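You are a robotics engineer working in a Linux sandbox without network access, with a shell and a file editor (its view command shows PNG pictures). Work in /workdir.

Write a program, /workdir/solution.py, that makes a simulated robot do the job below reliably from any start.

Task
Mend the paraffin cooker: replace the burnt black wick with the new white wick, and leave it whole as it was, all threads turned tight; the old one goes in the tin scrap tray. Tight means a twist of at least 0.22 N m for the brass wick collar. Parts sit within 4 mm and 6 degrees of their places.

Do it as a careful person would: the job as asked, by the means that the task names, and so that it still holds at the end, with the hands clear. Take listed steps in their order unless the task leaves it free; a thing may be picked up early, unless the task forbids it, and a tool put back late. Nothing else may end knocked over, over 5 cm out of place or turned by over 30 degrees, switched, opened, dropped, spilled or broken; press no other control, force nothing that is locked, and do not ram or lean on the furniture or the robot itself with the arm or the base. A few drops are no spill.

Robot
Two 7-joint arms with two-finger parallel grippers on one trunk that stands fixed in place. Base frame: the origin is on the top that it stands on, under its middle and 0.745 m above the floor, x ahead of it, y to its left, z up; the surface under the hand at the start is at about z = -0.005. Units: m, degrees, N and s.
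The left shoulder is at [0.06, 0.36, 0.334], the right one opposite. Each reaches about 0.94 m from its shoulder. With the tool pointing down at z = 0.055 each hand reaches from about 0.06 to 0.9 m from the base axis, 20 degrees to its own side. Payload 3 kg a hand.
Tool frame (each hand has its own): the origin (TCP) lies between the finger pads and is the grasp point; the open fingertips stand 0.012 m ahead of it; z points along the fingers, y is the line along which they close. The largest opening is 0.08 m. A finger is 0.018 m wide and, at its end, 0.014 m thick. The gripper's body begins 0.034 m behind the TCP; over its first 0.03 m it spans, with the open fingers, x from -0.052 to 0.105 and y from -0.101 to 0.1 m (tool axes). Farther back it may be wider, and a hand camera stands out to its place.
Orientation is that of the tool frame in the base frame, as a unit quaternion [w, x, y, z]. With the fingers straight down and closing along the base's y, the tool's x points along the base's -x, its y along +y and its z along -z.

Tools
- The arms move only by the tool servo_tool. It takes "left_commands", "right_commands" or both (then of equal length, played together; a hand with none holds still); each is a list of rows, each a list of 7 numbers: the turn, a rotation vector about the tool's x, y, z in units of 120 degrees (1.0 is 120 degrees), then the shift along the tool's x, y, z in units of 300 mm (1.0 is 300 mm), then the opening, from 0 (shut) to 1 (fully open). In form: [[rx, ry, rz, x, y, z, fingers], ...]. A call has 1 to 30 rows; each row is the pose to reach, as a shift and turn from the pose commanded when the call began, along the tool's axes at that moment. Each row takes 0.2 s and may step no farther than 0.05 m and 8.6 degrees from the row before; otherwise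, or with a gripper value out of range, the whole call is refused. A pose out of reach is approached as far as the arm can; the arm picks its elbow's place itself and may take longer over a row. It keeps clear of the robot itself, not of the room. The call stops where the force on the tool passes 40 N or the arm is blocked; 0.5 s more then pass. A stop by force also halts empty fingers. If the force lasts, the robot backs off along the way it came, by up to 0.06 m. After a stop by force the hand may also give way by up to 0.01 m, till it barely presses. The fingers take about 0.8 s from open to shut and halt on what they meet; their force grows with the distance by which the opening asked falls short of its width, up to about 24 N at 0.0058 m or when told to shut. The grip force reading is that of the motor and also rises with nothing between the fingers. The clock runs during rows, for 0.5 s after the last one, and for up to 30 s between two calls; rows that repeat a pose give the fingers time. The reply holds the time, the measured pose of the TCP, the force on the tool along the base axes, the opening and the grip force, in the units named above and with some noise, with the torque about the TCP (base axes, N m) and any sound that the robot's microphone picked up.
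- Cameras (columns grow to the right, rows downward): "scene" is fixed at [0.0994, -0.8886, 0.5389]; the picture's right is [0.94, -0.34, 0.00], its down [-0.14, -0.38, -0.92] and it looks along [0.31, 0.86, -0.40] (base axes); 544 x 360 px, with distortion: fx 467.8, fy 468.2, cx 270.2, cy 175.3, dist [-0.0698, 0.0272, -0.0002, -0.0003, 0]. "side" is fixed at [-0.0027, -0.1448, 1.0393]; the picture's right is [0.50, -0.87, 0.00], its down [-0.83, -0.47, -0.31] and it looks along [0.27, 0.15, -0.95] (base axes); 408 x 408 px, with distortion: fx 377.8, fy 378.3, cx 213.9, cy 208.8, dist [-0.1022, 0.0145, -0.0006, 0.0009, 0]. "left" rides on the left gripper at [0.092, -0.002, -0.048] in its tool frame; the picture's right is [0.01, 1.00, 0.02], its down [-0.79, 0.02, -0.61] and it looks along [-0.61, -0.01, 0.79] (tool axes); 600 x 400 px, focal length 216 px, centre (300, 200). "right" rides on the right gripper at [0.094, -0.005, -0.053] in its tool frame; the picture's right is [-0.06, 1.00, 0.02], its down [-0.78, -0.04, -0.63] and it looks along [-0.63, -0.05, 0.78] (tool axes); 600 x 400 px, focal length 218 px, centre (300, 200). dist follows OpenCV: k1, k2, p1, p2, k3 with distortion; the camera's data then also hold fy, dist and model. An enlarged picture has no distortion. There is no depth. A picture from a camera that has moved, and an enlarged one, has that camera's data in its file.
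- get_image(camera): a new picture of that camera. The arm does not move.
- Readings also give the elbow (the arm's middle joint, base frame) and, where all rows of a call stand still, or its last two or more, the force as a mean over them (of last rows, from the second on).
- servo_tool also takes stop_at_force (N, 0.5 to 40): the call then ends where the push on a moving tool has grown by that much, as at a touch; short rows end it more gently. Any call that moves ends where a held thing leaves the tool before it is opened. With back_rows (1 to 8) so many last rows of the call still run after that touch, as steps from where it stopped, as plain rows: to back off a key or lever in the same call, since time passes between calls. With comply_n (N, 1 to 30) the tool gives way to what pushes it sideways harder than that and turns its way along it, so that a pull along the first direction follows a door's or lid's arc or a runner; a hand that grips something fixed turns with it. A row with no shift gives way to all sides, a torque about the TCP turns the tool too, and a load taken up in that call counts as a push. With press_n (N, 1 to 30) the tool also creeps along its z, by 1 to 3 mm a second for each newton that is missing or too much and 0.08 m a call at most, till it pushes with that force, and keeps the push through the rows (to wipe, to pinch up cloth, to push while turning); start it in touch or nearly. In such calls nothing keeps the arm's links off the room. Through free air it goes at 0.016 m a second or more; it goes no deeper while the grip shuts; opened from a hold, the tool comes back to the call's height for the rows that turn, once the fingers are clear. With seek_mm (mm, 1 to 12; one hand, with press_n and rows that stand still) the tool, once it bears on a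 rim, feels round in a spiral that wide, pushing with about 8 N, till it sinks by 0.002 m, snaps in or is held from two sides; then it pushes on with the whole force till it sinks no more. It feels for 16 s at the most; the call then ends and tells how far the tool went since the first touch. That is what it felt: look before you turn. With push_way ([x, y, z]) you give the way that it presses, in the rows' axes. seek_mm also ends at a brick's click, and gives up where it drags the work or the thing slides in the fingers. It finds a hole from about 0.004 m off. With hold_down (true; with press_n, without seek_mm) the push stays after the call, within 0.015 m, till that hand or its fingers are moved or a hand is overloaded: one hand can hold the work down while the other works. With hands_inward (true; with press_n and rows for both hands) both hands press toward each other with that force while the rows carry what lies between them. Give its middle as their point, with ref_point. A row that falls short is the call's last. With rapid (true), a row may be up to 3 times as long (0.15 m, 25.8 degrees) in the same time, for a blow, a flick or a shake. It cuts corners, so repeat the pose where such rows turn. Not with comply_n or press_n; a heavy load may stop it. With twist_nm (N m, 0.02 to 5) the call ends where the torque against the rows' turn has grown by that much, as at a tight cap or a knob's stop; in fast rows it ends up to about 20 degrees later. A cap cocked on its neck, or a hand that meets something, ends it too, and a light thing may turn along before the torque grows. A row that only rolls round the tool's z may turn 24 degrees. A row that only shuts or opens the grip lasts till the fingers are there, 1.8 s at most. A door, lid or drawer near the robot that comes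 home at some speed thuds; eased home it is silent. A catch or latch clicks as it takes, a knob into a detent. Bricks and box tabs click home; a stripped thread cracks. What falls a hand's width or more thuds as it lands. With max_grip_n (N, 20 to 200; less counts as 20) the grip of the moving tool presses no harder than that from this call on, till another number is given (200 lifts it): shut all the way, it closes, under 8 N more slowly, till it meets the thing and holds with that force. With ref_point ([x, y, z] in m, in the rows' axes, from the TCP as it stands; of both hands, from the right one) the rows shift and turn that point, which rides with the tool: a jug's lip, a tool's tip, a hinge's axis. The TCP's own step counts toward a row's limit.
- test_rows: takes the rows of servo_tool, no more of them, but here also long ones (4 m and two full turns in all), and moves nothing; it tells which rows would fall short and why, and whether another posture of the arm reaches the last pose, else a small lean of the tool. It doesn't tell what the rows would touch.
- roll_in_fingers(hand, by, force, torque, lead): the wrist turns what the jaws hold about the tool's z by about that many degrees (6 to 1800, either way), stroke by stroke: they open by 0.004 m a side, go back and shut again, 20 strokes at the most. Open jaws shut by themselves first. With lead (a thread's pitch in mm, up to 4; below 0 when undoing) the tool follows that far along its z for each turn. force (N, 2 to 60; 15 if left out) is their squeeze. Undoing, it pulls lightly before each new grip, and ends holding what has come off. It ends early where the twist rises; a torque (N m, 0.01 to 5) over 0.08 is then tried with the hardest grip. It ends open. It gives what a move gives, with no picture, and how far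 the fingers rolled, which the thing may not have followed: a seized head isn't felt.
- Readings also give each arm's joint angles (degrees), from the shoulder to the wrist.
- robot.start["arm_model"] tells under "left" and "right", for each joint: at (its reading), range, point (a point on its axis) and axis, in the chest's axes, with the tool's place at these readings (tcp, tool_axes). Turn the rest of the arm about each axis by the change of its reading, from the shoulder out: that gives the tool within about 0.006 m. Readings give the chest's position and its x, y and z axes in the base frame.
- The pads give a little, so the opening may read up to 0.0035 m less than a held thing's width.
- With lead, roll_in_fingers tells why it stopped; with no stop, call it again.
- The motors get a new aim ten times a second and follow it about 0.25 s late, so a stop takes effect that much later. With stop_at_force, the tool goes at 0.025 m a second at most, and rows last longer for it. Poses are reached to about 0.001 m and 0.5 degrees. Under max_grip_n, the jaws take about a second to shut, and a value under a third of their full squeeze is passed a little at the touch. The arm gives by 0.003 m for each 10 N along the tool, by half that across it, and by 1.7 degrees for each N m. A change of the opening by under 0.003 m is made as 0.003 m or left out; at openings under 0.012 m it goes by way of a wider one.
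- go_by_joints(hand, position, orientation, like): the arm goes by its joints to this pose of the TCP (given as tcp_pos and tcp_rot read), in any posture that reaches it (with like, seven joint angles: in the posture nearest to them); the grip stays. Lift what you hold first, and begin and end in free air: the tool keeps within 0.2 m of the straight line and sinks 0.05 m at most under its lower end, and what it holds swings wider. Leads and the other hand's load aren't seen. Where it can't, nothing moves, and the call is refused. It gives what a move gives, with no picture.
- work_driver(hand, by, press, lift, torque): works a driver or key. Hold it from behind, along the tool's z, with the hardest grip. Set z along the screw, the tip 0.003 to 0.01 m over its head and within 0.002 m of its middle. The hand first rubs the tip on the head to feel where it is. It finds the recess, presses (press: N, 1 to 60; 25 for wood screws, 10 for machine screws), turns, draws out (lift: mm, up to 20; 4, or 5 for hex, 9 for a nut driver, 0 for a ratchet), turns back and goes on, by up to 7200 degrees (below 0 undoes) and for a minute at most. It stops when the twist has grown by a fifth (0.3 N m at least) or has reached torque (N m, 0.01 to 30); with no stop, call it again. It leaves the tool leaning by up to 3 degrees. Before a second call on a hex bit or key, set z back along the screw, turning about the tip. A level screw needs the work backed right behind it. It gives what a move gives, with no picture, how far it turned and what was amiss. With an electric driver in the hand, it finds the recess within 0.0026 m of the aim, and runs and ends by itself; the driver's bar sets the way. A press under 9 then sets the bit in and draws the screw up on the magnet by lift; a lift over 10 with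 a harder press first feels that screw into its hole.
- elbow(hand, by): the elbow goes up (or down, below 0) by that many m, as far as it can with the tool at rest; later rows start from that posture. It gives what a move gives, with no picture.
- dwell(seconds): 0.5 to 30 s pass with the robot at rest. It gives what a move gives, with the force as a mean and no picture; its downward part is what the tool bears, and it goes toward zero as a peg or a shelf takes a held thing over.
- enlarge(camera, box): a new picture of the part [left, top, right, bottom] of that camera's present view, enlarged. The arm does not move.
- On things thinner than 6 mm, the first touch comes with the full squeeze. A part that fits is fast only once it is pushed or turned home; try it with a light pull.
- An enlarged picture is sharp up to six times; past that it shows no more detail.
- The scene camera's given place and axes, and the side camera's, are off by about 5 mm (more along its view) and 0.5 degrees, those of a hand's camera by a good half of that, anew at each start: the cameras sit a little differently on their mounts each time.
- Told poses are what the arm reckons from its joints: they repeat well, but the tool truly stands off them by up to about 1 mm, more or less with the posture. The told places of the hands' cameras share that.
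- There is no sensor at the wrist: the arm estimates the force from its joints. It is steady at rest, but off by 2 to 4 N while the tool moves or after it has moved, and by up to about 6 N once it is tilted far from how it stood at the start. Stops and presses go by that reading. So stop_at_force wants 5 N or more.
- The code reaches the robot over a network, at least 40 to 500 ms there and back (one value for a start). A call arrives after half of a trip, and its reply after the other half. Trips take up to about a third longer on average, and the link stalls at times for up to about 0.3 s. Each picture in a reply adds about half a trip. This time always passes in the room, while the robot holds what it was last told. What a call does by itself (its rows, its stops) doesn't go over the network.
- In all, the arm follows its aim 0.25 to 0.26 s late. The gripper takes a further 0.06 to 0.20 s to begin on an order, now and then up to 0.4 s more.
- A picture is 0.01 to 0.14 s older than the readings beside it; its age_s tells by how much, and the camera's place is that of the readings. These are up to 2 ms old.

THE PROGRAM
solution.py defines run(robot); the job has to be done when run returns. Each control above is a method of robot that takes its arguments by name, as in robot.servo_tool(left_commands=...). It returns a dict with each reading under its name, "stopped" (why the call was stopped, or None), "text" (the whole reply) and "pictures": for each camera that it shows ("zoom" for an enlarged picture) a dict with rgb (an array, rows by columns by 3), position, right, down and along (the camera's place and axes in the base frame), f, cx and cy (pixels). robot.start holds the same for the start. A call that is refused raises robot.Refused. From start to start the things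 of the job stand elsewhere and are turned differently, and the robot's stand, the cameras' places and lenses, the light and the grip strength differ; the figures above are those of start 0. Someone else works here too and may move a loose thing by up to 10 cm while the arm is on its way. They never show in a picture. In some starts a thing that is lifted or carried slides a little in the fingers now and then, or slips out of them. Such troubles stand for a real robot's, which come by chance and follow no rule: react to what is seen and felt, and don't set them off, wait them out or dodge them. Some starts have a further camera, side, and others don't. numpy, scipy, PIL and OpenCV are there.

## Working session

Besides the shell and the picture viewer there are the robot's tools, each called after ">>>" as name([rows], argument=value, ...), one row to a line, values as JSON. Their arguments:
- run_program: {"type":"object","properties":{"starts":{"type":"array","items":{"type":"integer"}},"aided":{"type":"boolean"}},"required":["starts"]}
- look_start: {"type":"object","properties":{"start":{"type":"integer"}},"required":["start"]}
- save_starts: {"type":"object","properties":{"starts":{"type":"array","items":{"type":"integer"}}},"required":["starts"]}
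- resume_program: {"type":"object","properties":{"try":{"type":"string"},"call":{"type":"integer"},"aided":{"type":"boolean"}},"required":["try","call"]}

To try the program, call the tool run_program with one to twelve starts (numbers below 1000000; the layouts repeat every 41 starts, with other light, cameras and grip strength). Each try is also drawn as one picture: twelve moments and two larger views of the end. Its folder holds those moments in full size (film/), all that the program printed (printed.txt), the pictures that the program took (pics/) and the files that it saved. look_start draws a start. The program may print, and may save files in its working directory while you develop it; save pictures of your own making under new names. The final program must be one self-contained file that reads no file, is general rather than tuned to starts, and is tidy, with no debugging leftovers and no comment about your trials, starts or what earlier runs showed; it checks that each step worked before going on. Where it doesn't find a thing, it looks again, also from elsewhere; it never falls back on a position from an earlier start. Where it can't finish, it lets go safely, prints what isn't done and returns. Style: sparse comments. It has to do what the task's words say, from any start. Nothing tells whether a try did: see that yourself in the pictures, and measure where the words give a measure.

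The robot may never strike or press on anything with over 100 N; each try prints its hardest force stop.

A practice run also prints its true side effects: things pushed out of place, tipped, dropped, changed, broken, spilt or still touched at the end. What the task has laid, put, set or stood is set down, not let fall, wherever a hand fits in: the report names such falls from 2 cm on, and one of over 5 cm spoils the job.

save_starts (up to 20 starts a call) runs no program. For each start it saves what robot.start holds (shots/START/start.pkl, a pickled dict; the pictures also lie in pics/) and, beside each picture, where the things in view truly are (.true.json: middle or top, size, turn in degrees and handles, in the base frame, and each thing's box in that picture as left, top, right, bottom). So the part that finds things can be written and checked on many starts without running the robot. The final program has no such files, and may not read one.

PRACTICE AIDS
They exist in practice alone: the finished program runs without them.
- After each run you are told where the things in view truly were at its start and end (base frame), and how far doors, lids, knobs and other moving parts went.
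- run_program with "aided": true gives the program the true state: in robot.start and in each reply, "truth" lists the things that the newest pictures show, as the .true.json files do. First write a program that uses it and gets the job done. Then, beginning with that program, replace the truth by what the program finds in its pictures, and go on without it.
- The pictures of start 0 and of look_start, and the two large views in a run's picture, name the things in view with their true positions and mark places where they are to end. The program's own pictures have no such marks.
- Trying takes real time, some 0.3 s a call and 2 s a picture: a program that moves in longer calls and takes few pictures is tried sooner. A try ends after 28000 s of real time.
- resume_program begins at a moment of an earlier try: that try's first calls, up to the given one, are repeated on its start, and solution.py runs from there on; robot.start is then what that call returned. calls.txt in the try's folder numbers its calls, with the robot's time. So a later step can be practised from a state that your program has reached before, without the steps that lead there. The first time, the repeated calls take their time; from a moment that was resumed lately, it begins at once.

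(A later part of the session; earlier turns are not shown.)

```bash
cd /workdir && cat src/c_vision.py src/d_arm.py
```

```text
# ---------------------------------------------------------------- vision

def sample(image, uv):
    """Bilinear values at picture points of any shape; zero outside."""
    flat = np.clip(uv.reshape(-1, 2) - 0.5, -9, 9999).astype(np.float32)
    n = len(flat)
    flat = np.pad(flat, ((0, -n % 1024 + 1024 * (n == 0)), (0, 0))).reshape(-1, 1024, 2)
    values = cv2.remap(image, flat, None, cv2.INTER_LINEAR)
    return values.reshape(-1, *image.shape[2:])[:n].reshape(uv.shape[:-1] + image.shape[2:])


class View:
    """A hand camera's picture. fix, shared with the arm, corrects the camera's told pose."""

    def __init__(self, picture, hand, fix):
        self.rgb = picture["rgb"]
        self.f, self.centre = picture["f"], np.array([picture["cx"], picture["cy"]])
        self.told = np.eye(4)
        self.told[:3] = np.stack([picture[k] for k in ("right", "down", "along", "position")], 1)
        self.hand, self.fix = hand, fix
        self.tone = np.log(cv2.GaussianBlur(self.rgb.astype(np.float32), (0, 0), 1.0) + 25)
        self.grain = float(np.median(norm(np.gradient(self.tone, axis=1)))) + 0.001
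        self.fields = {}

    @property
    def pose(self):
        return self.told @ shift(*self.fix[:3]) @ turn(self.fix[3:])

    @property
    def eye(self):
        return self.pose[:3, 3]

    def project(self, points):
        q = apply(inv(self.pose), points)
        return self.centre + self.f * q[..., :2] / np.maximum(q[..., 2:], 1e-3)

    def rays(self, uv):
        q = (uv - self.centre) / self.f
        return unit(np.concatenate([q, np.ones_like(q[..., :1])], -1) @ self.pose[:3, :3].T)

    def pixels(self, length, point):
        return self.f * length / max(apply(inv(self.pose), point)[2], 0.03)

    def shows(self, points, others=()):
        uv = self.project(points)
        seen = np.all((uv > 3) & (uv < np.array(self.rgb.shape[1::-1]) - 3), -1)
        for body in (*others, self.hand):
            seen[seen] = ~body.hides(points[seen], self.eye)
        return seen

    def uncovered(self, others=(), level=0.0):
        """At a quarter of the picture's size: 1 where the table's plane would show."""
        rows, columns = self.rgb.shape[:2]
        rays = self.rays(grid(np.arange(2, rows, 4), np.arange(2, columns, 4))[:, ::-1])
        points = self.eye + rays * (level - self.eye[2]) / np.minimum(rays[:, 2:], -0.1)
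        mask = self.shows(points, others).reshape(len(range(2, rows, 4)), -1)
        return ndimage.binary_erosion(mask).astype(np.float32)

    def open(self):
        return self.uncovered()

    def outline(self, body, others=(), framed=True):
        """The body's visible edge points (its own axes) and their normals in the picture."""
        edges = body.shape.outline(body.local(self.eye))
        points = body.world(edges[:, :3])
        edges = edges[self.shows(points, (body, *others)) if framed else ~body.hides(points, self.eye)]
        return edges, self.normals(body.world(edges[:, :3]), body.world(edges[:, :3] + edges[:, 3:]))[1]

    def normals(self, points, onward):
        uv = self.project(points)
        along = unit(self.project(onward) - uv)
        return uv, along[..., ::-1] * [-1, 1]

    def field(self, blur):
        """Edge direction as a doubled angle, of length near 1 on a clear edge."""
        level = int(np.clip(np.round(2 * np.log2(max(blur, 0.7))), -1, 8))
        if level not in self.fields:
            sigma = 2 ** (level / 2)
            gy, gx = np.gradient(self.tone, axis=(0, 1))
            xx, yy, xy = (gx * gx).sum(2), (gy * gy).sum(2), (gx * gy).sum(2)
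            field = np.dstack([xx - yy, 2 * xy]) / (xx + yy + (4 * self.grain) ** 2)[..., None]
            field = cv2.GaussianBlur(field, (0, 0), sigma) * np.hypot(1, sigma / 1.6)
            self.fields[level] = (field / np.maximum(norm(field), 1)[..., None]).astype(np.float32)
        return self.fields[level]

    def agreement(self, uv, normals, blur):
        field = sample(self.field(blur), uv)
        nx, ny = normals[..., 0], normals[..., 1]
        return field[..., 0] * (nx * nx - ny * ny) + field[..., 1] * 2 * nx * ny

    def edges_near(self, uv, normals, reach):
        """The likeliest edge along each normal, and how far to trust it."""
        steps = np.arange(-np.ceil(2 * reach) - 2, np.ceil(2 * reach) + 3)
        line = uv[:, None] + steps[:, None] * normals[:, None]
        along = normals[:, None, ::-1] * [-1, 1]
        profile = sum(sample(self.tone, line + k * along) for k in (-2, 0, 2)) / 3
        slope = norm(profile[:, 2:] - profile[:, :-2]) / 2
        slope[np.any(profile[..., 0] < 3, 1)] = 0
        a, b, c = slope[:, :-2], slope[:, 1:-1], slope[:, 2:]
        clear = b ** 2 / (b ** 2 + (3 * self.grain) ** 2)
        worth = (b > a) * (b >= c) * clear * np.sqrt(b) * np.exp(-0.5 * (steps[2:-2] / reach) ** 2)
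        i, k = np.arange(len(uv)), worth.argmax(1)
        a, b, c = a[i, k], b[i, k], c[i, k]
        offset = steps[2:-2][k] + np.clip(0.5 * (c - a) / np.maximum(2 * b - a - c, 1e-6), -0.5, 0.5)
        return uv + offset[:, None] * normals, clear[i, k] * (worth[i, k] > 0)


def pair_edges(view, bodies, others, reach):
    """Per body: model points, normals, the picture's edge points and their weights."""
    pairs = []
    for body in bodies:
        edges, normals = view.outline(body, [b for b in (*bodies, *others) if b is not body])
        points = body.world(edges[:, :3])
        width = max(view.pixels(reach, points.mean(0)), 1.2) if len(points) else 1.2
        pairs.append((edges[:, :3], normals, *view.edges_near(view.project(points), normals, width), width))
    return pairs


def solve(views, build, x, spread, pairs, rounds=3):
    """Robust least squares on paired edges; spread is the prior width of each parameter about 0."""
    def misses(x):
        bodies = build(x)
        return np.concatenate([((view.project(body.world(p[0])) - p[2]) * p[1]).sum(1)
                               for view, row in zip(views, pairs) for body, p in zip(bodies, row)])

    trust = np.concatenate([p[3] for row in pairs for p in row])
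    width = np.concatenate([np.full(len(p[3]), p[4] / 2) for row in pairs for p in row])
    for _ in range(rounds):
        r = misses(x)
        J = np.stack([(misses(x + d * 1e-3) - r) * 1e3 for d in np.diag(spread)], 1)
        w = trust / (1 + (r / width) ** 2) / (4 * width) ** 2
        x = x - spread * np.linalg.solve(J.T @ (w[:, None] * J) + np.eye(len(x)), J.T @ (w * r) + x / spread)
    build(x)
    return x


def refine(views, build, spread, others=(), reaches=(0.0015, 0.001, 0.0006, 0.0005), x=None):
    """Adjust the parameters of build(x), a list of bodies, till their edges lie on the pictures'."""
    spread = np.array(spread, float)
    x = np.zeros(len(spread)) if x is None else x
    for reach in reaches:
        bodies = build(x)
        x = solve(views, build, x, spread, [pair_edges(v, bodies, others, reach) for v in views])
    return x


def match(views, body, others=(), tolerance=0.0004):
    """The share of the body's visible outline that the pictures bear out."""
    values = []
    for view in views:
        edges, normals = view.outline(body, others)
        points = body.world(edges[:, :3])
        if len(points):
            values.append(view.agreement(view.project(points), normals, view.pixels(tolerance, points.mean(0))))
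    return float(np.concatenate(values).sum() / (sum(map(len, values)) + 5)) if values else 0.0


def match_moves(views, body, moves, tolerance, others=(), most=160):
    """match() for many small rigid moves of the body at once."""
    total, count = np.zeros(len(moves)), 5
    for view in views:
        edges, _ = view.outline(body, others)
        if not len(edges):
            continue
        edges = edges[np.linspace(0, len(edges) - 1, min(most, len(edges))).astype(int)]
        ends = np.stack([body.world(edges[:, :3]), body.world(edges[:, :3] + edges[:, 3:])])
        blur = view.pixels(tolerance, ends[0].mean(0))
        for i in range(0, len(moves), 2000):
            moved = place(moves[i:i + 2000], ends[:, None])
            total[i:i + 2000] += view.agreement(*view.normals(*moved), blur).sum(1)
        count += len(edges)
    return total / count


def best_move(views, body, moves, tolerance, others=()):
    return body.at(moves[match_moves(views, body, moves, tolerance, others).argmax()] @ body.pose)


def slide(views, body, reaches, others=(), axes=np.eye(3), finest=0.0012):
    """The body shifted along the axes, within reaches, to where it matches best."""
    reaches = np.array(reaches, float)
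    while reaches.max() > finest:
        step = np.clip(reaches.max() / 8, 0.0007, 0.005)
        body = best_move(views, body, shifts(grid(*[span(r, step) for r in reaches]) @ axes), 0.6 * step, others)
        reaches = np.minimum(reaches, 1.5 * step)
    return body


def swivel(views, body, reach, others=(), step=1.5):
    """The body turned about its own axis to where it matches best."""
    sectors = span(max(reach - 15, 0), 30)
    turns = np.array([body.pose @ rot("z", a) @ inv(body.pose) for a in span(min(reach, 15), step)])
    tries = [best_move(views, body.at(body.pose @ rot("z", a)), turns, 0.001, others) for a in sectors]
    return max(tries, key=lambda b: match(views, b, others, 0.001))


def fit(views, body, spread, others=(), **options):
    """The body with its pose refined; spread bounds the shifts and turns along the base axes."""
    def build(x):
        return [body.at(shift(*x[:3]) @ about(body.middle, turn(x[3:])) @ body.pose)]

    return build(refine(views, build, np.maximum(spread, 1e-7), others, **options))[0]


# ---------------------------------------------------------------- arms

def facing(yaw, pitch=0.0):
    """Fingers down with the camera looking toward yaw; pitch raises the camera's side."""
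    return rot("z", yaw) @ rot("y", 180 + pitch)


def eased(length):
    """Shares of a way of so many full-speed rows, starting and ending gently."""
    for n in itertools.count(1):
        speeds = np.minimum(np.minimum(np.arange(n), np.arange(n)[::-1]) * 0.4 + 0.2, 1)
        if speeds.sum() >= length:
            return np.cumsum(speeds) / speeds.sum()


class Arm:
    UPPER, FORE, CROOK, WRIST, HAND = 0.3266, 0.3928, 0.2116, 0.088, 0.207

    def __init__(self, robot, side, readings):
        self.robot, self.side, self.readings = robot, side, readings
        model = readings["arm_model"][side]
        self.shoulder = np.add(readings["chest position"], model["point"][0])
        self.mid_roll = np.mean(model["range"][6]) * np.sign(np.dot(model["axis"][6], model["tool_axes"][2]))
        self.aim, self.opening, self.fix = self.pose, WIDE, np.zeros(6)
        self.lens = self.call("get_image", camera=side)["pictures"][side]
        self.mount = inv(self.pose) @ self.view(self.lens).told

    def call(self, name, **arguments):
        reply = getattr(self.robot, name)(**arguments)
        self.readings.update(reply)
        return reply

    def reading(self, name):
        return np.array(self.readings[f"{self.side}_{name}"], float)

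    @property
    def pose(self):
        T = shift(*self.reading("tcp_pos"))
        T[:3, :3] = Rotation.from_quat(np.roll(self.reading("tcp_rot"), -1)).as_matrix()
        return T

    @property
    def width(self):
        return float(self.reading("width"))

    def posture(self, T):
        """Elbow, wrist, the last joint's roll and the slack in reach (m) at tool poses T."""
        z = T[..., :3, 2]
        flange = T[..., :3, 3] - self.HAND * z - self.shoulder
        hinge = unit(np.cross(UP, flange))
        for _ in range(5):
            out = unit(np.cross(z, hinge))
            wrist = flange - self.WRIST * out
            far, level = norm(wrist), unit(wrist * [1, 1, 0])
            fold = np.clip((self.UPPER ** 2 + far ** 2 - self.FORE ** 2) / (2 * self.UPPER * far), -1, 1)
            rise = (np.arcsin(wrist[..., 2] / far) + np.arccos(fold))[..., None]
            elbow = self.UPPER * (level * np.cos(rise) + UP * np.sin(rise))
            side, line = np.cross(UP, level), unit(wrist - elbow)
            fore = line * np.cos(self.CROOK) + np.cross(side, line) * np.sin(self.CROOK)
            hinge = unit(np.cross(fore, z) + 1e-6 * side)
            hinge *= np.sign(dot(hinge, side))[..., None]
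        bend = np.degrees(np.arctan2(dot(np.cross(fore, z), side), dot(fore, z)))
        roll = wrap(np.degrees(np.arctan2(dot(T[..., :3, 1], out), -dot(T[..., :3, 0], out))) - self.mid_roll)
        slack = np.min([far - 0.225, 0.7 - far, (bend - 4) / 400, (150 - bend) / 400,
                        (152 - abs(roll)) / 1000, level[..., 0] + 0.5], 0)
        return elbow + self.shoulder, wrist + self.shoulder, roll, slack

    def polar(self, T):
        """Radius and bearing from the shoulder, height, unwound yaw and the tool's lean."""
        p = T[:3, 3] - self.shoulder
        upright = T @ rot("y", 180)
        yaw = bearing([upright[0, 0] + upright[1, 1], upright[1, 0] - upright[0, 1]])
        near = bearing(p) - self.posture(T)[2] - self.mid_roll
        return np.array([norm(p[:2]), bearing(p), p[2], near + wrap(yaw - near),
                         *turn_of(inv(facing(yaw)) @ T)[:2]])

    def between(self, a, b, shares, bulge=0.0):
        """Poses on the way from a to b, swinging round the shoulder."""
        qa, qb, poses = self.polar(a), self.polar(b), []
        for t in shares:
            r, angle, z, yaw, *lean = qa + t * (qb - qa)
            place = self.shoulder + (r + bulge * np.sin(np.pi * t)) * way(angle) + z * UP
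            poses.append(shift(*place) @ facing(yaw) @ turn([*lean, 0]))
        return np.array(poses)

    def play(self, poses, **options):
        """Go through poses, one a row. Returns why it stopped, if it did."""
        now, axes = self.pose, self.aim[:3, :3]
        steps = [np.r_[turn_of(T @ inv(now)) @ axes, (T - now)[:3, 3] @ axes] for T in poses]
        rows = [[*map(float, np.r_[s[:3] / 120, s[3:] / 0.3]), float(self.opening / WIDE)] for s in steps]
        stopped = self.call("servo_tool", **{f"{self.side}_commands": rows}, **options)["stopped"]
        self.aim = self.aim @ shift(*steps[-1][3:]) @ turn(steps[-1][:3])
        if stopped or apart(self.aim, self.pose) > 0.003:
            self.aim = self.pose
        if stopped and "left the tool" in stopped:
            raise Lost
        return stopped

    def move(self, goal, pace=0.036, bulge=0.0, **options):
        """Go to goal at pace metres a row. Returns why it stopped, if it did."""
        start = self.pose
        probe = self.between(start, goal, np.linspace(0, 1, 13), bulge)
        steps = inv(probe[:-1]) @ probe[1:]
        length = 12 * max(norm(steps[:, :3, 3]).max() / pace, norm(turn_of(steps)).max() / 7.8)
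        legs = int(length // 27) + 1
        for leg in range(legs):
            stopped = self.play(self.between(start, goal, (leg + eased(length / legs)) / legs, bulge), **options)
            if stopped:
                return stopped

    def jaws(self, opening):
        self.opening = min(opening, WIDE)
        self.play([self.pose])

    def view(self, picture):
        return View(picture, Body(hand_shape(self.width), self.pose), self.fix)

    def look(self, points=None):
        """A picture, enlarged to frame the points."""
        if points is not None:
            size = np.array(self.lens["rgb"].shape[1::-1])
            q = apply(inv(self.pose @ self.mount), points)
            uv = [self.lens["cx"], self.lens["cy"]] + self.lens["f"] * q[:, :2] / np.maximum(q[:, 2:], 0.01)
            lo, hi = np.clip(uv.min(0) - 12, 0, size), np.clip(uv.max(0) + 12, 0, size)
            extent = size * max(((hi - lo) / size).max(), 0.2)
            if extent[0] < 0.95 * size[0]:
                lo = np.clip((lo + hi - extent) / 2, 0, size - extent)
                box = [int(v) for v in (*lo, *(lo + extent))]
                return self.view(self.call("enlarge", camera=self.side, box=box)["pictures"]["zoom"])
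        return self.view(self.call("get_image", camera=self.side)["pictures"][self.side])
```

```bash
cd /workdir && cat src/e_find.py dev/log.py dev/dv.py dev/s1.py dev/p1.py tr.py
```

```text
# ---------------------------------------------------------------- finding things

def find_cooker(views, level):
    """Where green surrounds orange, roughly."""
    spots = shifts(grid(np.arange(0, 0.8, 0.008), np.arange(-0.8, 0.8, 0.008), [level]))
    around = way(np.arange(0, 360, 20))
    score = 0
    for view in views:
        green = view.tone[..., 1] - view.tone[..., 0]
        deck, casing, table = (sample(green, view.project(place(spots, r * around + z * UP))).mean(1)
                               for r, z in ((0.078, 0.052), (0.03, 0.11), (0.14, 0)))
        score = score + np.maximum(np.minimum(deck - casing, deck - table), 0)
    if score.max() < 0.15:
        raise Trouble("the cooker isn't in sight")
    return spots[score.argmax()]


def in_line(view, body, aside, deep):
    """The body shifted to where this one picture has it, whatever the camera's error."""
    ray = unit(body.middle - view.eye)
    across = unit(np.cross(ray, view.pose[:3, 1]))
    body = slide([view], body, (aside, aside, deep / 3), axes=np.array([across, np.cross(ray, across), 3 * ray]))
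    return fit([view], body, [0.004] * 3 + [0.5] * 3)


def calibrate(views, arms, cooker, level, aside, deep):
    """The cooker's place and size together with each camera's error, from several sides."""
    pairs = [[(*pair[:4], 12) for pair in pair_edges(v, [in_line(v, cooker, aside, deep)], (), 0.001)]
             for v in views]

    def build(x):
        for arm, fix in zip(arms, x[5:].reshape(-1, 6)):
            arm.fix[:] = fix
        pose = shift(x[0], x[1], level + x[2] - cooker.pose[2, 3]) @ cooker.pose @ rot("z", x[3])
        return [Body(cooker.shape, pose, cooker.scale + x[4])]

    spread = np.array([0.02, 0.02, 0.008, 3, 0.08] + ([0.003] * 3 + [0.3] * 3) * len(arms))
    x = solve(views, build, np.zeros(len(spread)), 10 * spread, pairs, 5)
    return build(refine(views, build, spread, x=x, reaches=(0.001, 0.0006)))[0]


def scan(views, body, spots, tolerance, others=(), tile=0.12):
    """match() of the body shifted by each of many spots."""
    scores = np.zeros(len(spots))
    tiles = np.unique(np.round(spots / [tile, tile, 0.03]), axis=0, return_inverse=True)[1].ravel()
    for k in range(tiles.max(initial=-1) + 1):
        own = spots[tiles == k]
        centre = own.mean(0)
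        there = body.at(shift(*centre) @ body.pose)
        total, weight = np.zeros(len(own)), np.full(len(own), 0.5)
        for view in views:
            seen = view.shows(body.middle + own, others)
            if seen.any():
                edges, normals = view.outline(there, framed=False)
                some = np.linspace(0, len(edges) - 1, 70).astype(int)
                uv = view.project(there.world(edges[some, :3]) + (own[seen] - centre)[:, None])
                total[seen] += view.agreement(uv, normals[some], view.pixels(tolerance, there.middle)).mean(1)
                weight += seen
        scores[tiles == k] = total / weight
    return scores


def peaks(spots, scores, count, apart_by):
    best, scores = [], scores.copy()
    while len(best) < count and scores.max(initial=0) > 0:
        best.append(scores.argmax())
        scores[norm(spots - spots[best[-1]]) < apart_by] = 0
    return best


def stretch(views, body, others, spread):
    """Refine the place, turn and size of something that stands on the table."""
    def build(x):
        return [Body(body.shape, shift(*x[:2]) @ body.pose @ rot("z", x[2]), body.scale + x[3])]

    return build(refine(views, build, (0.01, 0.01, 4, spread), others, (0.006, 0.004, 0.003, 0.002)))[0]


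def find_leaflet(views, near, others):
    tries = []
    for yaw, size in itertools.product(np.arange(-130, -49, 5), (0.94, 1.0, 1.06)):
        body = Body(LEAFLET, shift(*near) @ rot("z", yaw) @ shift(0, 0.25, 0.002), size)
        edges = LEAFLET.edges[::4]
        offsets = grid(span(0.3, 0.012), span(0.17, 0.008), [0]) @ body.pose[:3, :3].T
        score = 0
        for view in views:
            points = body.world(edges[:, :3]) + offsets[:, None]
            uv, normals = view.normals(points, points + edges[:, 3:] @ body.pose[:3, :3].T / 1000)
            score = score + (view.agreement(uv, normals, 2.8) * sample(view.open, uv / 4)).mean(1)
        tries.append((score.max(), body.at(shift(*offsets[score.argmax()]) @ body.pose)))
    tries = [stretch(views, body, others, 0.05) for _, body in sorted(tries, key=lambda t: -t[0])[:5]]
    return max(tries, key=lambda body: match(views, body, others, 0.002))


def find_table(views, inside, others):
    """The table's four edges as (outward normal, distance from the origin), round the points inside."""
    centre, along = inside.mean(0), span(0.4, 0.02)
    masks = [view.uncovered(others, centre[2]) for view in views]
    best = -1, None
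    for yaw in span(24, 0.75):
        total, edges = 0, []
        for normal in way(yaw + np.arange(0, 360, 90)):
            side = np.cross(UP, normal)
            out = ((inside - centre) @ normal).max() + np.arange(0.005, 0.6, 0.004)
            points = centre + out[:, None, None] * normal + along[:, None] * side
            votes, seen = 0, 25
            for view, mask in zip(views, masks):
                uv, normals = view.normals(points, points + side / 1000)
                weight = sample(mask, uv / 4)
                votes, seen = votes + (view.agreement(uv, normals, 1.4) * weight).sum(1), seen + weight.sum(1)
            score = votes / seen
            first = np.argmax(score >= min(0.6 * score.max(), 0.3))
            total += score[first:first + 4].max()
            edges.append((normal, centre @ normal + out[first]))
        best = max(best, (total, edges), key=lambda t: t[0])
    return best[1]



# ---- development logging
import pickle, time, traceback, os
LOG = {'n': 0, 'truth': {}}
_call, _view, _play = Arm.call, Arm.view, Arm.play
np.set_printoptions(precision=4, suppress=True, linewidth=200)
def _call2(self, name, **a):
    r = _call(self, name, **a)
    t = r.get('truth') or []
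    if isinstance(t, dict): t = t.get('things', [])
    for x in t: LOG['truth'][x['name']] = x
    ex = [l for l in r['text'].split('\n') if not l.startswith(('left_', 'right_', 'chest', 'clock', 'truth')) and 'allow a turn' not in l]
    if ex and name not in ('get_image', 'enlarge'): print('      !', name, ex)
    return r
def _view2(self, picture):
    v = _view(self, picture)
    LOG['n'] += 1; v.n = LOG['n']
    d = {k: w for k, w in picture.items() if k != 'rgb'}
    d.update(jpg=cv2.imencode('.png', picture['rgb'][..., ::-1])[1], side=self.side, pose=self.pose, width=self.width,
             fix=self.fix.copy(), T=dict(LOG['truth']), clock=self.readings['clock'])
    pickle.dump(d, open('v%03d.pkl' % v.n, 'wb'))
    return v
def _play2(self, poses, **o):
    try:
        return _play(self, poses, **o)
    finally:
        T = self.pose; q = self.polar(T); el, wr, roll, slack = self.posture(T)
        print('    %6.1f %s n%2d' % (self.readings['clock'], self.side[0], len(poses)), T[:3, 3], 'yaw %.0f p %.0f' % (q[3], q[5]),
              'err', np.round((T - poses[-1])[:3, 3] * 1000, 1), '%.2f' % norm(turn_of(inv(T) @ poses[-1])),
              'F', self.reading('ft_force'), 'tz %.2f' % self.reading('torque')[2], 'w %.4f %.0f' % (self.width, self.reading('finger_force')),
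              'el %.2f sl %.2f' % (norm(el - self.reading('elbow')), slack), self.reading('joint angles').round().astype(int), o or '')
Arm.call, Arm.view, Arm.play = _call2, _view2, _play2
_LOGF = open('log.txt', 'w', buffering=1)
import builtins
def print(*a, **k):
    builtins.print(*a, **k, file=_LOGF)
    if a and isinstance(a[0], str) and a[0][:1].isupper(): builtins.print(*a, **k)
import sys,pickle,glob,time
for f in sorted(glob.glob('/workdir/src/*.py')): exec(compile(open(f).read(),f,'exec'))
np.set_printoptions(precision=4,suppress=True,linewidth=180)
def load(f): return pickle.load(open(f,'rb'))
def oldview(f,fix,h='right'):
    p=load(f); r=p['reading']; q=r[h+'_tcp_rot']
    T=shift(*r[h+'_tcp_pos']); T[:3,:3]=Rotation.from_quat([*q[1:],q[0]]).as_matrix()
    v=View(p,Body(hand_shape(r[h+'_width']),T),fix); v.T=p['T']; v.name=f; return v
def draw(v,bodies,others=(),k=1.5,txt=''):
    im=(255*(v.rgb[...,::-1]/255.)**0.65).astype('u1'); im=cv2.resize(im,None,fx=k,fy=k,interpolation=cv2.INTER_CUBIC if k>1 else cv2.INTER_AREA)
    cols=[(0,255,255),(255,255,0),(255,0,255),(0,0,255),(0,255,0),(255,120,0),(255,255,255),(0,128,255)]
    for i,b in enumerate(bodies):
        e,n=v.outline(b,[o for o in (*bodies,*others) if o is not b])
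        for u in v.project(b.world(e[:,:3]))*k-0.5:
            cv2.circle(im,(int(u[0]*16),int(u[1]*16)),10,cols[i%8],-1,cv2.LINE_AA,4)
    im=np.ascontiguousarray(im[::-1,::-1]); cv2.putText(im,txt,(4,14),0,0.5,(0,255,255),1); return im
def sheet(ims,cols,f='/workdir/v/a.png'):
    h=max(i.shape[0] for i in ims); w=max(i.shape[1] for i in ims); rows=(len(ims)+cols-1)//cols
    M=np.zeros((rows*h,cols*w,3),np.uint8)
    for k,i in enumerate(ims): M[k//cols*h:k//cols*h+i.shape[0],k%cols*w:k%cols*w+i.shape[1]]=i
    if M.shape[1]>1800: M=cv2.resize(M,None,fx=1800/M.shape[1],fy=1800/M.shape[1],interpolation=cv2.INTER_AREA)
    cv2.imwrite(f,M)
def getview(f,fix=None):
    p=load(f); p['rgb']=cv2.imdecode(p['jpg'],1)[...,::-1]
    v=View(p,Body(hand_shape(p['width']),p['pose']),p['fix'] if fix is None else fix[p['side']]); v.T=p['T']; v.name=f; v.side=p['side']; v.tool=p['pose']; v.clock=p['clock']; v.width=p['width']; return v
def views_of(d,fix=None): return [getview(f,fix) for f in sorted(glob.glob('/workdir/runs/'+d+'/v*.pkl'))]
def run(robot):
    readings=dict(robot.start)
    for x in robot.start['truth']: LOG['truth'][x['name']]=x
    L,R=[Arm(robot,s,readings) for s in('left','right')]
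    homes={}
    for a in (L,R):
        a.move(shift(z=max(0.40-a.pose[2,3],0))@a.pose)
        homes[a]=shift(0.33,a.pose[1,3],0.45)@facing(0,28)
        a.move(homes[a]); a.look()
    t=LOG['truth']['green paraffin cooker tank']; C=np.array([*t['centre'][:2],0.11])
    pts=np.vstack([C+0.115*way(np.arange(0,360,30))+z*UP for z in(-0.06,0.08)])
    for a in (R,L):
        b=bearing(C-a.shoulder); sg=-np.sign(a.mid_roll)
        for yaw,pitch,d in ((b,38,0.26),(b+sg*80,10,0.27),(b+sg*170,0,0.27)):
            T=facing(yaw,pitch); cam=T@a.mount
            T=shift(*(C-cam[:3,3]-d*cam[:3,2]))@T
            if a.posture(T)[3]>0:
                a.move(T); a.look(pts); a.look()
        if a is R: a.move(homes[a])
from dv import *
class A:
    def __init__(s): s.fix=np.zeros(6)
ims=[]
for d in sorted(glob.glob('/workdir/runs/013*'))[int(sys.argv[1]):int(sys.argv[2])]:
    arms={'left':A(),'right':A()}
    vs=views_of(d.split('/')[-1],{k:a.fix for k,a in arms.items()}); T=vs[-1].T
    t0=time.time()
    P=find_cooker(vs[2:4],-0.005); t=T['green paraffin cooker tank']; C=np.array([*t['centre'][:2],t['foot_top_z'][0]])
    e0=(P[:3,3]-C)*1000
    s=1.03
    ROUND=Shape([(0,99.4,0,48.2),(92,99.4,48.2,57.1),(33.7,37.8,74.8,141.4),(0,27.8,74.8,147.5),(78,83,164,168.5)],marks=[(99.4,0)])
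    c=calibrate(vs[2:4],list(arms.values()),Body(ROUND,P,s),-0.005,0.02,0.05)
    e1=(c.pose[:3,3]-C)*1000; s1=c.scale; t1=time.time()
    close=vs[4::2]
    c=calibrate(vs[2:4]+close,list(arms.values()),c,-0.005,0.01,0.015); s=c.scale
    mk=lambda sh,z:Body(sh,c.pose@shift(z=z*s/1000),s)
    tank=mk(TANK,0); core=[tank,mk(SPREADER,137.1),mk(OUTER,71.9)]
    st=swivel(close,mk(STAND,48.2),45,[c]); ca=swivel(close,mk(CASING,74.8),90,core+[st]); fi=swivel(close,mk(FITTINGS,0),180,core+[st,ca])
    w=calibrate(vs[2:4]+close,list(arms.values()),joined(fi,*core,st,ca),-0.005,0.0,0.0); t2=time.time()
    y=lambda b,m,o=0:round(wrap(bearing(b.pose[:,0])-t['yaw']-o,m),1)
    print(d[-8:],e0.round(0),e1.round(0),((w.pose[:3,3]-C)*1000).round(1),'s %.3f %.3f %.3f true %.3f'%(s1,s,w.scale,min(t['size'][:2])/0.2),y(st,90),y(ca,180),y(fi,360,-45),'m',[round(match([v],w),2) for v in vs[2:4]+close],'t %.1f %.1f'%(t1-t0,t2-t1))
    print('     fix',[(a.fix*([1000]*3+[1]*3)).round(1) for a in arms.values()])
    oth=[w,Body(MOUNTS)]
    lf=find_leaflet(vs[:4],w.pose[:3,3],oth); tl=T['paraffin cooker leaflet']; t3=time.time()
    print('     leaflet',((lf.world([0,96,0])[:2]-tl['centre'][:2])*1000).round(0),round(bearing(lf.pose[:,0])-tl['yaw'],1),round(lf.scale-tl['size'][0]/0.42,3),round(match(vs[:4],lf,oth,0.002),2),'t %.1f'%(t3-t2))
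    ins=np.vstack([w.world(100*way(np.arange(0,360,30))),lf.world([(-210,0,0),(210,0,0),(-210,190,0),(210,190,0)])])
    ed=find_table(vs[:4],ins,oth+[lf]); print('     table',round(bearing(ed[0][0]),1),[round(float(e[1]),3) for e in ed],'size %.3f %.3f'%(ed[0][1]+ed[2][1],ed[1][1]+ed[3][1]),'t %.1f'%(time.time()-t3))
    cs=[ed[i][0]*ed[i][1]+ed[(i+1)%4][0]*ed[(i+1)%4][1] for i in range(4)]
    tb=Body(Shape(lines=[(cs[i]*1000,cs[(i+1)%4]*1000) for i in range(4)],pace=12),shift(z=w.pose[2,3]))
    ims+=[draw(v,[w,lf,tb],k=1,txt=d[-8:]) for v in vs[2:4]]
    pickle.dump(({k:a.fix for k,a in arms.items()},w.pose,w.scale,lf.pose,lf.scale,ed),open(d+'/cal.pkl','wb'))
sheet(ims,4,'/workdir/v/a%s.png'%sys.argv[1])
import json,glob,pickle
def truth(s):
    T={}
    for f in glob.glob(f'/workdir/shots/{s}/pics/*.true.json'):
        for t in json.load(open(f))['things']: T[t['name']]=t
    return T
def start(s): return pickle.load(open(f'/workdir/shots/{s}/start.pkl','rb'))
```

View /workdir/start0/pics/000_scene.png

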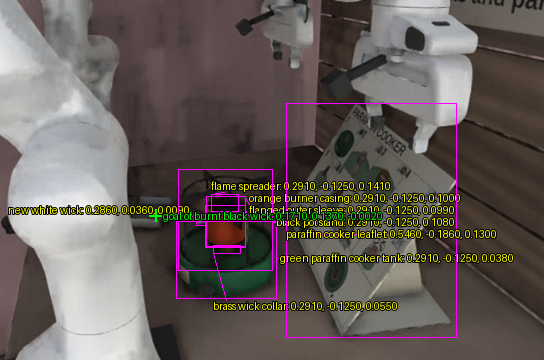

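```bash
cd /workdir && cat dev/lay.py dev/f2.py dev/lib0.py dev/e5.py dev/e6.py dev/e7.py; ls runs; ls runs/013*62; ls v
```

```text
import sys; sys.path.insert(0,'/workdir')
from tr import *
from dv import *
ims=[]
K=280
def px(p): return (int((0.72-p[1])*K),int((0.8-p[0])*K))
for s in range(40):
    T=truth(s); im=np.full((int(0.95*K),int(1.28*K),3),255,'u1')
    for sy,c in((0.36,(255,150,150)),(-0.36,(150,150,255))):
        for r in(0.31,0.77): cv2.circle(im,px((0.06,sy)),int(r*K),c,1)
        cv2.circle(im,px((0.06,sy)),int(0.08*K),(150,150,150),-1)
    cv2.circle(im,px((0,0)),int(0.05*K),(150,150,150),-1)
    d=[]
    for n,col in(('green paraffin cooker tank',(0,160,0)),('new white wick',(0,0,0)),('tin scrap tray',(200,100,0)),('paraffin cooker leaflet',(0,160,220))):
        if n not in T: d.append(None); continue
        t=T[n]; c=t.get('centre') or t['top']
        d.append((round(float(np.hypot(c[0]-.06,c[1]-.36)),2),round(float(np.hypot(c[0]-.06,c[1]+.36)),2)))
        if 'tank' in n or 'wick' in n: cv2.circle(im,px(c),int(min(t['size'][:2])/2*K),col,-1)
        else:
            pts=apply(shift(*c)@rot('z',t['yaw']),[[a*t['size'][0]/2,b*t['size'][1]/2,0] for a,b in((1,1),(1,-1),(-1,-1),(-1,1))])
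            cv2.fillPoly(im,[np.array([px(p) for p in pts])],col)
    print(s,d[:3], T.get('tin scrap tray',{}).get('size'),T.get('tin scrap tray',{}).get('yaw'),T.get('paraffin cooker leaflet',{}).get('size'))
    cv2.putText(im,str(s),(4,16),0,0.6,(0,0,0),2); cv2.rectangle(im,(0,0),im.shape[1::-1],(0,0,0)); ims.append(im)
sheet(ims,5)
st=start(0); print(st['arm_model'])
from dv import *
import dv
from m2 import sharp
src=open('/workdir/src/e_find.py').read().replace('[0.02, 0.02, 0.008, 3, 0.08]','[0.02, 0.02, 0.00001, 3, 0.08]'); exec(src,dv.__dict__)
class A:
    def __init__(s,f): s.fix=f
def whole(P,s):
    mk=lambda sh,z,a=0:Body(sh,P@shift(z=z*s/1000)@rot('z',a),s)
    return joined(mk(FITTINGS,0),mk(TANK,0),mk(SPREADER,137.1),mk(OUTER,71.9),mk(STAND,48.2,45),mk(CASING,74.8,45))
V=[]
for d in sorted(glob.glob('/workdir/runs/013*')):
    fx,P,s,*_=load(d+'/cal.pkl'); vs=views_of(d.split('/')[-1],fx); t=vs[-1].T['green paraffin cooker tank']
    P=shift(*P[:3,3])@rot('z',t['yaw']-45)
    w=dv.calibrate(vs[2:4]+vs[4::2],[A(f) for f in fx.values()],whole(P,s),t['foot_top_z'][0],0,0)
    print(d[-8:],round(w.scale-min(t['size'][:2])/0.2,3),round(match(vs[4::2],w),3),[(f*([1000]*3+[1]*3)).round(1) for f in fx.values()])
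    for v in vs[2:4]+vs[4::2]: v.hand=v.hand.at(shift(z=5))
    V+=[[v for v in vs[2:4]+vs[4::2] if v.side==h] for h in('left','right')]
def pads(t,z0,z1,zb,to):
    w=40
    return Shape(boxes=[block(0,1,0,1,0,1)],lines=[l for s in(-1,1) for l in ([(9,s*(w+t),z0),(9,s*(w+t),z1)],[(9,s*(w+to),z0),(9,s*(w+to),z1)],[(9,s*w,z1),(9,s*(w+to),z1)],[(9,s*w,z0),(9,s*(w+t),z0)],[(-9,s*w,zb),(-9,s*(w+t),zb)])],pace=1)
p=dict(t=8.7,z0=-5,z1=9.5,zb=-5,to=13)
def sc(p):
    sh=pads(**p); return np.mean([sharp([v],Body(sh,v.tool),[]) for vv in V for v in vv[:2]])
best=sc(p)
for st in(0.6,0.3,0.3,0.15,0.1):
    for k in p:
        for d in(st,-st,st,-st):
            q=dict(p); q[k]+=d; c=sc(q)
            if c>best: best,p=c,q
print(p)
sh=pads(**p); E=[]
for vv in V:
    es=[]
    for v in vv:
        b=Body(sh,v.tool); c=slide([v],b,(0.003,0.003,0.003)); c=fit([v],c,[.003]*3+[0]*3,reaches=(0.001,0.0005,0.0003)); es.append((inv(b.pose)@c.pose)[:3,3]*1000)
    print(np.median(es,0).round(1),np.std(es,0).round(2),round(match([v],c),2)); E.append(np.median(es,0))
print(np.mean(E,0),np.std(E,0))
import numpy as np, cv2, pickle
from scipy.spatial.transform import Rotation as Rot

def q2R(q): return Rot.from_quat([q[1],q[2],q[3],q[0]]).as_matrix()
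def R2q(R):
    x,y,z,w=Rot.from_matrix(R).as_quat(); return [w,x,y,z]
def Rz(a): return Rot.from_euler('z',a,degrees=True).as_matrix()
def Ry(a): return Rot.from_euler('y',a,degrees=True).as_matrix()
def Rx(a): return Rot.from_euler('x',a,degrees=True).as_matrix()
DOWN=np.diag([-1.,1,-1])
def down(yaw=0,pitch=0): return Rz(yaw)@DOWN@Ry(pitch)

class Bot:
    def __init__(s,robot):
        s.r=robot; s.last=robot.start; s.n=0
        s.g={h:min(1.0,robot.start[h+'_width']/0.08) if robot.start[h+'_finger_force']<5 else 0.0 for h in('left','right')}
        s.T={}
        s.upd(robot.start)
    def upd(s,rep):
        if 'left_tcp_pos' in rep: s.last=rep
        t=rep.get('truth')
        if t:
            if isinstance(t,dict): t=t.get('things',[])
            for x in t: s.T[x['name']]=x
        return rep
    def pose(s,h): return np.array(s.last[h+'_tcp_pos']),q2R(s.last[h+'_tcp_rot'])
    def say(s,h,tag=''):
        L=s.last; p,R=s.pose(h)
        print(tag,'t=%.1f'%L['clock'],p,'yaw %.1f'%np.degrees(np.arctan2(-R[1,0],-R[0,0])),'F',L[h+'_ft_force'],'T',L[h+'_torque'],'w',L[h+'_width'],L[h+'_finger_force'],'stop',L['stopped'],{k:v for k,v in L.items() if 'sound' in k or 'hear' in k})
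    def move(s,h,p=None,R=None,g=None,step=0.04,astep=8.0,hold=0,**kw):
        for _ in range(6):
            p0,R0=s.pose(h)
            pt=p0 if p is None else np.array(p,float); Rt=R0 if R is None else R
            if g is not None: s.g[h]=g
            d=R0.T@(pt-p0); rv=Rot.from_matrix(R0.T@Rt).as_rotvec(degrees=True)
            n=int(max(1,np.ceil(np.linalg.norm(d)/step),np.ceil(np.linalg.norm(rv)/astep)))
            m=min(n,30-hold)
            rows=[[*(rv*k/n/120),*(d*k/n/0.3),s.g[h]] for k in range(1,m+1)]
            rows+=[rows[-1]]*hold
            rep=s.upd(s.r.servo_tool(**{h+'_commands':[[float(v) for v in r] for r in rows]},**kw))
            if m==n or rep['stopped']: break
        return rep
    def grip(s,h,w,**kw):
        s.g[h]=w/0.08
        return s.upd(s.r.servo_tool(**{h+'_commands':[[0,0,0,0,0,0,s.g[h]]]},**kw))
    def keep(s,name,pic,h=None):
        s.n+=1
        cv2.imwrite('%s.png'%name,pic['rgb'][...,::-1])
        d=dict(pic); d['reading']={k:v for k,v in s.last.items() if k not in('pictures',)}; d['T']=dict(s.T)
        pickle.dump(d,open('%s.pkl'%name,'wb'))
    def snap(s,cam,name=None):
        rep=s.upd(s.r.get_image(camera=cam)); pic=rep['pictures'][cam]
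        if name: s.keep(name,pic)
        return pic
    def zoom(s,cam,box,name=None):
        rep=s.upd(s.r.enlarge(camera=cam,box=[int(v) for v in box])); pic=rep['pictures']['zoom']
        if name: s.keep(name,pic)
        return pic
    def zoom_at(s,cam,pic,P,rad,name=None):
        u=proj(pic,P); d=np.linalg.norm(P-pic['position']); r=pic['f']*rad/d
        H,W=pic['rgb'].shape[:2]
        return s.zoom(cam,[max(0,u[0]-r),max(0,u[1]-r),min(W,u[0]+r),min(H,u[1]+r)],name)
    def view(s,h,P,dist,yaw,pitch=0):
        R=down(yaw,pitch); c=np.array([0.093,-0.003,-0.05]); a=np.array([-0.62,0,0.785])
        return s.move(h,np.array(P)-R@(c+a*dist),R)
def proj(pic,P):
    d=np.asarray(P)-pic['position']
    z=d@pic['along']
    return np.stack([pic['cx']+pic['f']*(d@pic['right'])/z,pic['cy']+pic['f']*(d@pic['down'])/z],-1)
def shot(b,h,P,rad,name):
    s=b.r.start; pic=s['pictures'].get(h)
    if not hasattr(b,'mount'): b.mount={}
    if h not in b.mount:
        pic=b.snap(h); p,R=b.pose(h)
        b.mount[h]=(R.T@(pic['position']-p),{k:R.T@pic[k] for k in('right','down','along')},pic)
    c,ax,pic=b.mount[h]; p,R=b.pose(h)
    q=dict(pic,position=p+R@c,**{k:R@v for k,v in ax.items()})
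    return b.zoom_at(h,q,np.array(P,float),rad,name)
def extra(rep):
    return [l for l in rep['text'].split('\n') if not l.startswith(('left_','right_','chest','clock','truth'))]
def run(robot):
    b=Bot(robot); h='right'
    C=np.array([0.396,-0.217]); s=0.98; z0=-0.004
    Z=lambda mm:z0+mm*s/1000
    def tr(*names):
        print([ (k,v.get('centre'),v['yaw'],v.get('tilt')) for k,v in b.T.items() if any(n in k for n in names)])
    def views(name,xy,z,rad,dist,zsafe,lst=((0,38),(0,0),(90,-25),(170,0))):
        for i,(yw,pt) in enumerate(lst):
            b.view(h,[*xy,z],dist*(1.25 if pt<0 else 1),yw,pt); shot(b,h,[*xy,z],rad,'%s_%d'%(name,i))
        b.move(h,[*xy,zsafe],down(20))
    b.say(h)
    for i in range(8):
        rep=b.upd(robot.roll_in_fingers(hand=h,by=-180,force=30,torque=1.0,lead=-2.0)); b.say(h); print(extra(rep))
        shot(b,h,[*C,Z(60)],0.05,'u%d'%i); tr('tank','collar','burnt')
        if b.last[h+'_finger_force']>5: break
    else:
        return
    b.g[h]=0
    p,R=b.pose(h)
    b.move(h,p+[0,0,0.05],step=0.005,stop_at_force=10); b.say(h)
    shot(b,h,b.pose(h)[0]-[0,0,0.015],0.05,'collar_g1'); tr('tank','collar','burnt')
    b.move(h,[0.48,-0.43,p[2]+0.05],down(0),step=0.02)
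    b.move(h,[0.48,-0.43,0.03],down(0),step=0.015)
    b.move(h,[0.48,-0.43,0.005],down(0),step=0.002,stop_at_force=6); b.say(h)
    b.grip(h,0.08); b.move(h,[0.48,-0.43,0.15])
    views('collarP',(0.48,-0.43),Z(10),0.04,0.17,0.2,((0,0),(0,38)))
    views('l6',C,Z(65),0.045,0.17,0.2)
    b.move(h,[*C,Z(120)],down(20),g=0.8)
    b.move(h,[*C,Z(80)],down(20),step=0.01,stop_at_force=8); b.say(h,'wick at')
    b.grip(h,0); b.say(h); shot(b,h,[*C,Z(70)],0.05,'old_g0')
    for z in (82,86,92,100,130):
        rep=b.move(h,[*C,Z(z)],step=0.004,stop_at_force=30,hold=3); b.say(h); shot(b,h,[*C,Z(z-10)],0.05,'old_g%d'%z); tr('tank','burnt')
    b.move(h,[0.53,-0.33,Z(130)],down(60),step=0.02)
    b.move(h,[0.53,-0.33,Z(40)],down(60),step=0.02)
    b.move(h,[0.53,-0.33,Z(18)],down(60),step=0.002,stop_at_force=6); b.say(h)
    b.grip(h,0.08); b.move(h,[0.5,-0.33,0.15])
    views('oldP',(0.53,-0.33),Z(15),0.04,0.17,0.2,((0,0),(60,-20)))
    views('l7',C,Z(65),0.045,0.17,0.2)
    W=np.array([0.332,-0.001])
    views('newP',W,Z(15),0.04,0.17,0.15,((50,0),(50,38),(0,-25)))
    b.move(h,[*W,Z(60)],down(20),g=0.8)
    b.move(h,[*W,Z(23)],down(20),step=0.01,stop_at_force=8)
    b.grip(h,0); b.say(h); shot(b,h,[*W,Z(13)],0.05,'new_g0')
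    b.move(h,[*W,Z(125)],step=0.015); b.move(h,[*C,Z(125)],down(20),step=0.015)
    shot(b,h,[*C,Z(105)],0.05,'new_g1')
def run(robot):
    b=Bot(robot); h='right'
    b.snap(h); b.snap('scene')
    t=b.T['green paraffin cooker tank']; C=np.array(t['centre'][:2]); s=0.98; z0=-0.004
    Z=lambda mm:z0+mm*s/1000
    def tr(*names):
        print([ (k,v.get('centre'),v['yaw'],v.get('tilt')) for k,v in b.T.items() if any(n in k for n in names)])
    tr('tank','collar','wick')
    for off in (0.004,0.003,0.002,0.001,0):
        P=C+[0,off]
        b.move(h,[*P,Z(119)],down(20),step=0.005,hold=1)
        rep=b.move(h,[*P,Z(105)],down(20),step=0.002,stop_at_force=6); b.say(h,'off %.3f'%off); shot(b,h,[*C,Z(90)],0.05,'ins%d'%(off*1000)); tr('tank','new')
        if not rep['stopped']: break
    b.move(h,[*C,Z(104)],down(20))
    rep=b.move(h,[*C,Z(76)],down(20),step=0.002,stop_at_force=6); b.say(h,'seat')
    b.grip(h,0.06); b.move(h,[*C,Z(140)],g=1); shot(b,h,[*C,Z(70)],0.05,'seated'); tr('tank','new')
    K=np.array(b.T['brass wick collar']['centre'][:2])
    b.move(h,[*K,Z(140)],down(0))
    b.view(h,[*K,Z(10)],0.17,0,0); shot(b,h,[*K,Z(10)],0.04,'collarP_0')
    b.view(h,[*K,Z(10)],0.17,0,38); shot(b,h,[*K,Z(10)],0.04,'collarP_1')
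    b.move(h,[*K,Z(60)],down(0))
    b.move(h,[*K,Z(15)],down(0),step=0.01,stop_at_force=8); b.grip(h,0); b.say(h,'collar'); shot(b,h,[*K,Z(10)],0.05,'collar_g0')
    b.move(h,[*K,Z(115)],step=0.015); b.move(h,[*C,Z(115)],down(20),step=0.015,hold=1); shot(b,h,[*C,Z(100)],0.05,'collar_g2'); tr('tank','collar')
    rep=b.move(h,[*C,Z(62)],down(20),step=0.003,stop_at_force=6); b.say(h,'collar seat'); shot(b,h,[*C,Z(65)],0.05,'collar_g3'); tr('tank','collar')
    for i in range(5):
        rep=b.upd(robot.roll_in_fingers(hand=h,by=360,force=30,torque=0.35,lead=1.5)); b.say(h); print(extra(rep))
        shot(b,h,[*C,Z(60)],0.05,'t%d'%i); tr('tank','collar','new')
        if rep['stopped']: break
def run(robot):
    b=Bot(robot); h='right'
    b.snap(h)
    t=b.T['green paraffin cooker tank']; C=np.array(t['centre'][:2]); s=0.98; z0=-0.004
    Z=lambda mm:z0+mm*s/1000
    def tr(tag):
        L=b.last; st=L['stopped']; hd=L.get('heard')
        Ts=[];Fs=[]
        for k in range(4):
            r=b.upd(robot.dwell(seconds=0.5)); Ts.append(r[h+'_torque'][2]); Fs.append(r[h+'_ft_force'][2])
        shot(b,h,[*C,Z(60)],0.05,'t%d'%b.n)
        a=b.T['green paraffin cooker tank']; c=b.T['brass wick collar']; p,R=b.pose(h)
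        print(tag,p,'yaw %.1f'%np.degrees(np.arctan2(-R[1,0],-R[0,0])),'tank',a['centre'][:2],a['yaw'],'rel',(c['yaw']-a['yaw']+180)%360-180,'T',L[h+'_torque'][2],Ts,'Fz',np.mean(Fs).round(1),st,hd)
    def roll(a,step,g,hold=0,dz=0,**kw):
        n=max(1,int(np.ceil(abs(a)/step)))
        rows=[[0,0,a*k/n/120,0,0,dz*k/n/0.3,g] for k in range(1,n+1)]; rows+=[rows[-1]]*hold
        rep=b.upd(robot.servo_tool(right_commands=rows,**kw)); tr('roll %d'%a); return rep
    roll(-100,22,1.0)
    roll(3,3,1.0)
    roll(3,3,1.0)
    b.grip(h,0); tr('grip')
    roll(-30,10,0)
    roll(0,10,0,hold=8,press_n=15,hold_down=True)
    for i in range(3): roll(8,4,0,hold=2,press_n=15,hold_down=True)
    for i in range(9): roll(3,1.5,0,hold=2,press_n=15,hold_down=True)
    for i in range(9): roll(-3,1.5,0,hold=2,press_n=15,hold_down=True)
    for i in range(26): roll(4,2,0,hold=2,press_n=25,hold_down=True)
003_start3
004_start3
005_start15
006_start15
007_start15
008_start15
009_start15
010_start15
011_start15
012_start41
012_start42
012_start52
012_start62
013_start103
013_start43
013_start45
013_start47
013_start48
013_start50
013_start55
013_start57
013_start63
013_start70
013_start77
013_start93
a.png
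a0.png
a6.png
b.png
scenes.png
sides.pngls: cannot access 'runs/013*62': No such file or directory
```

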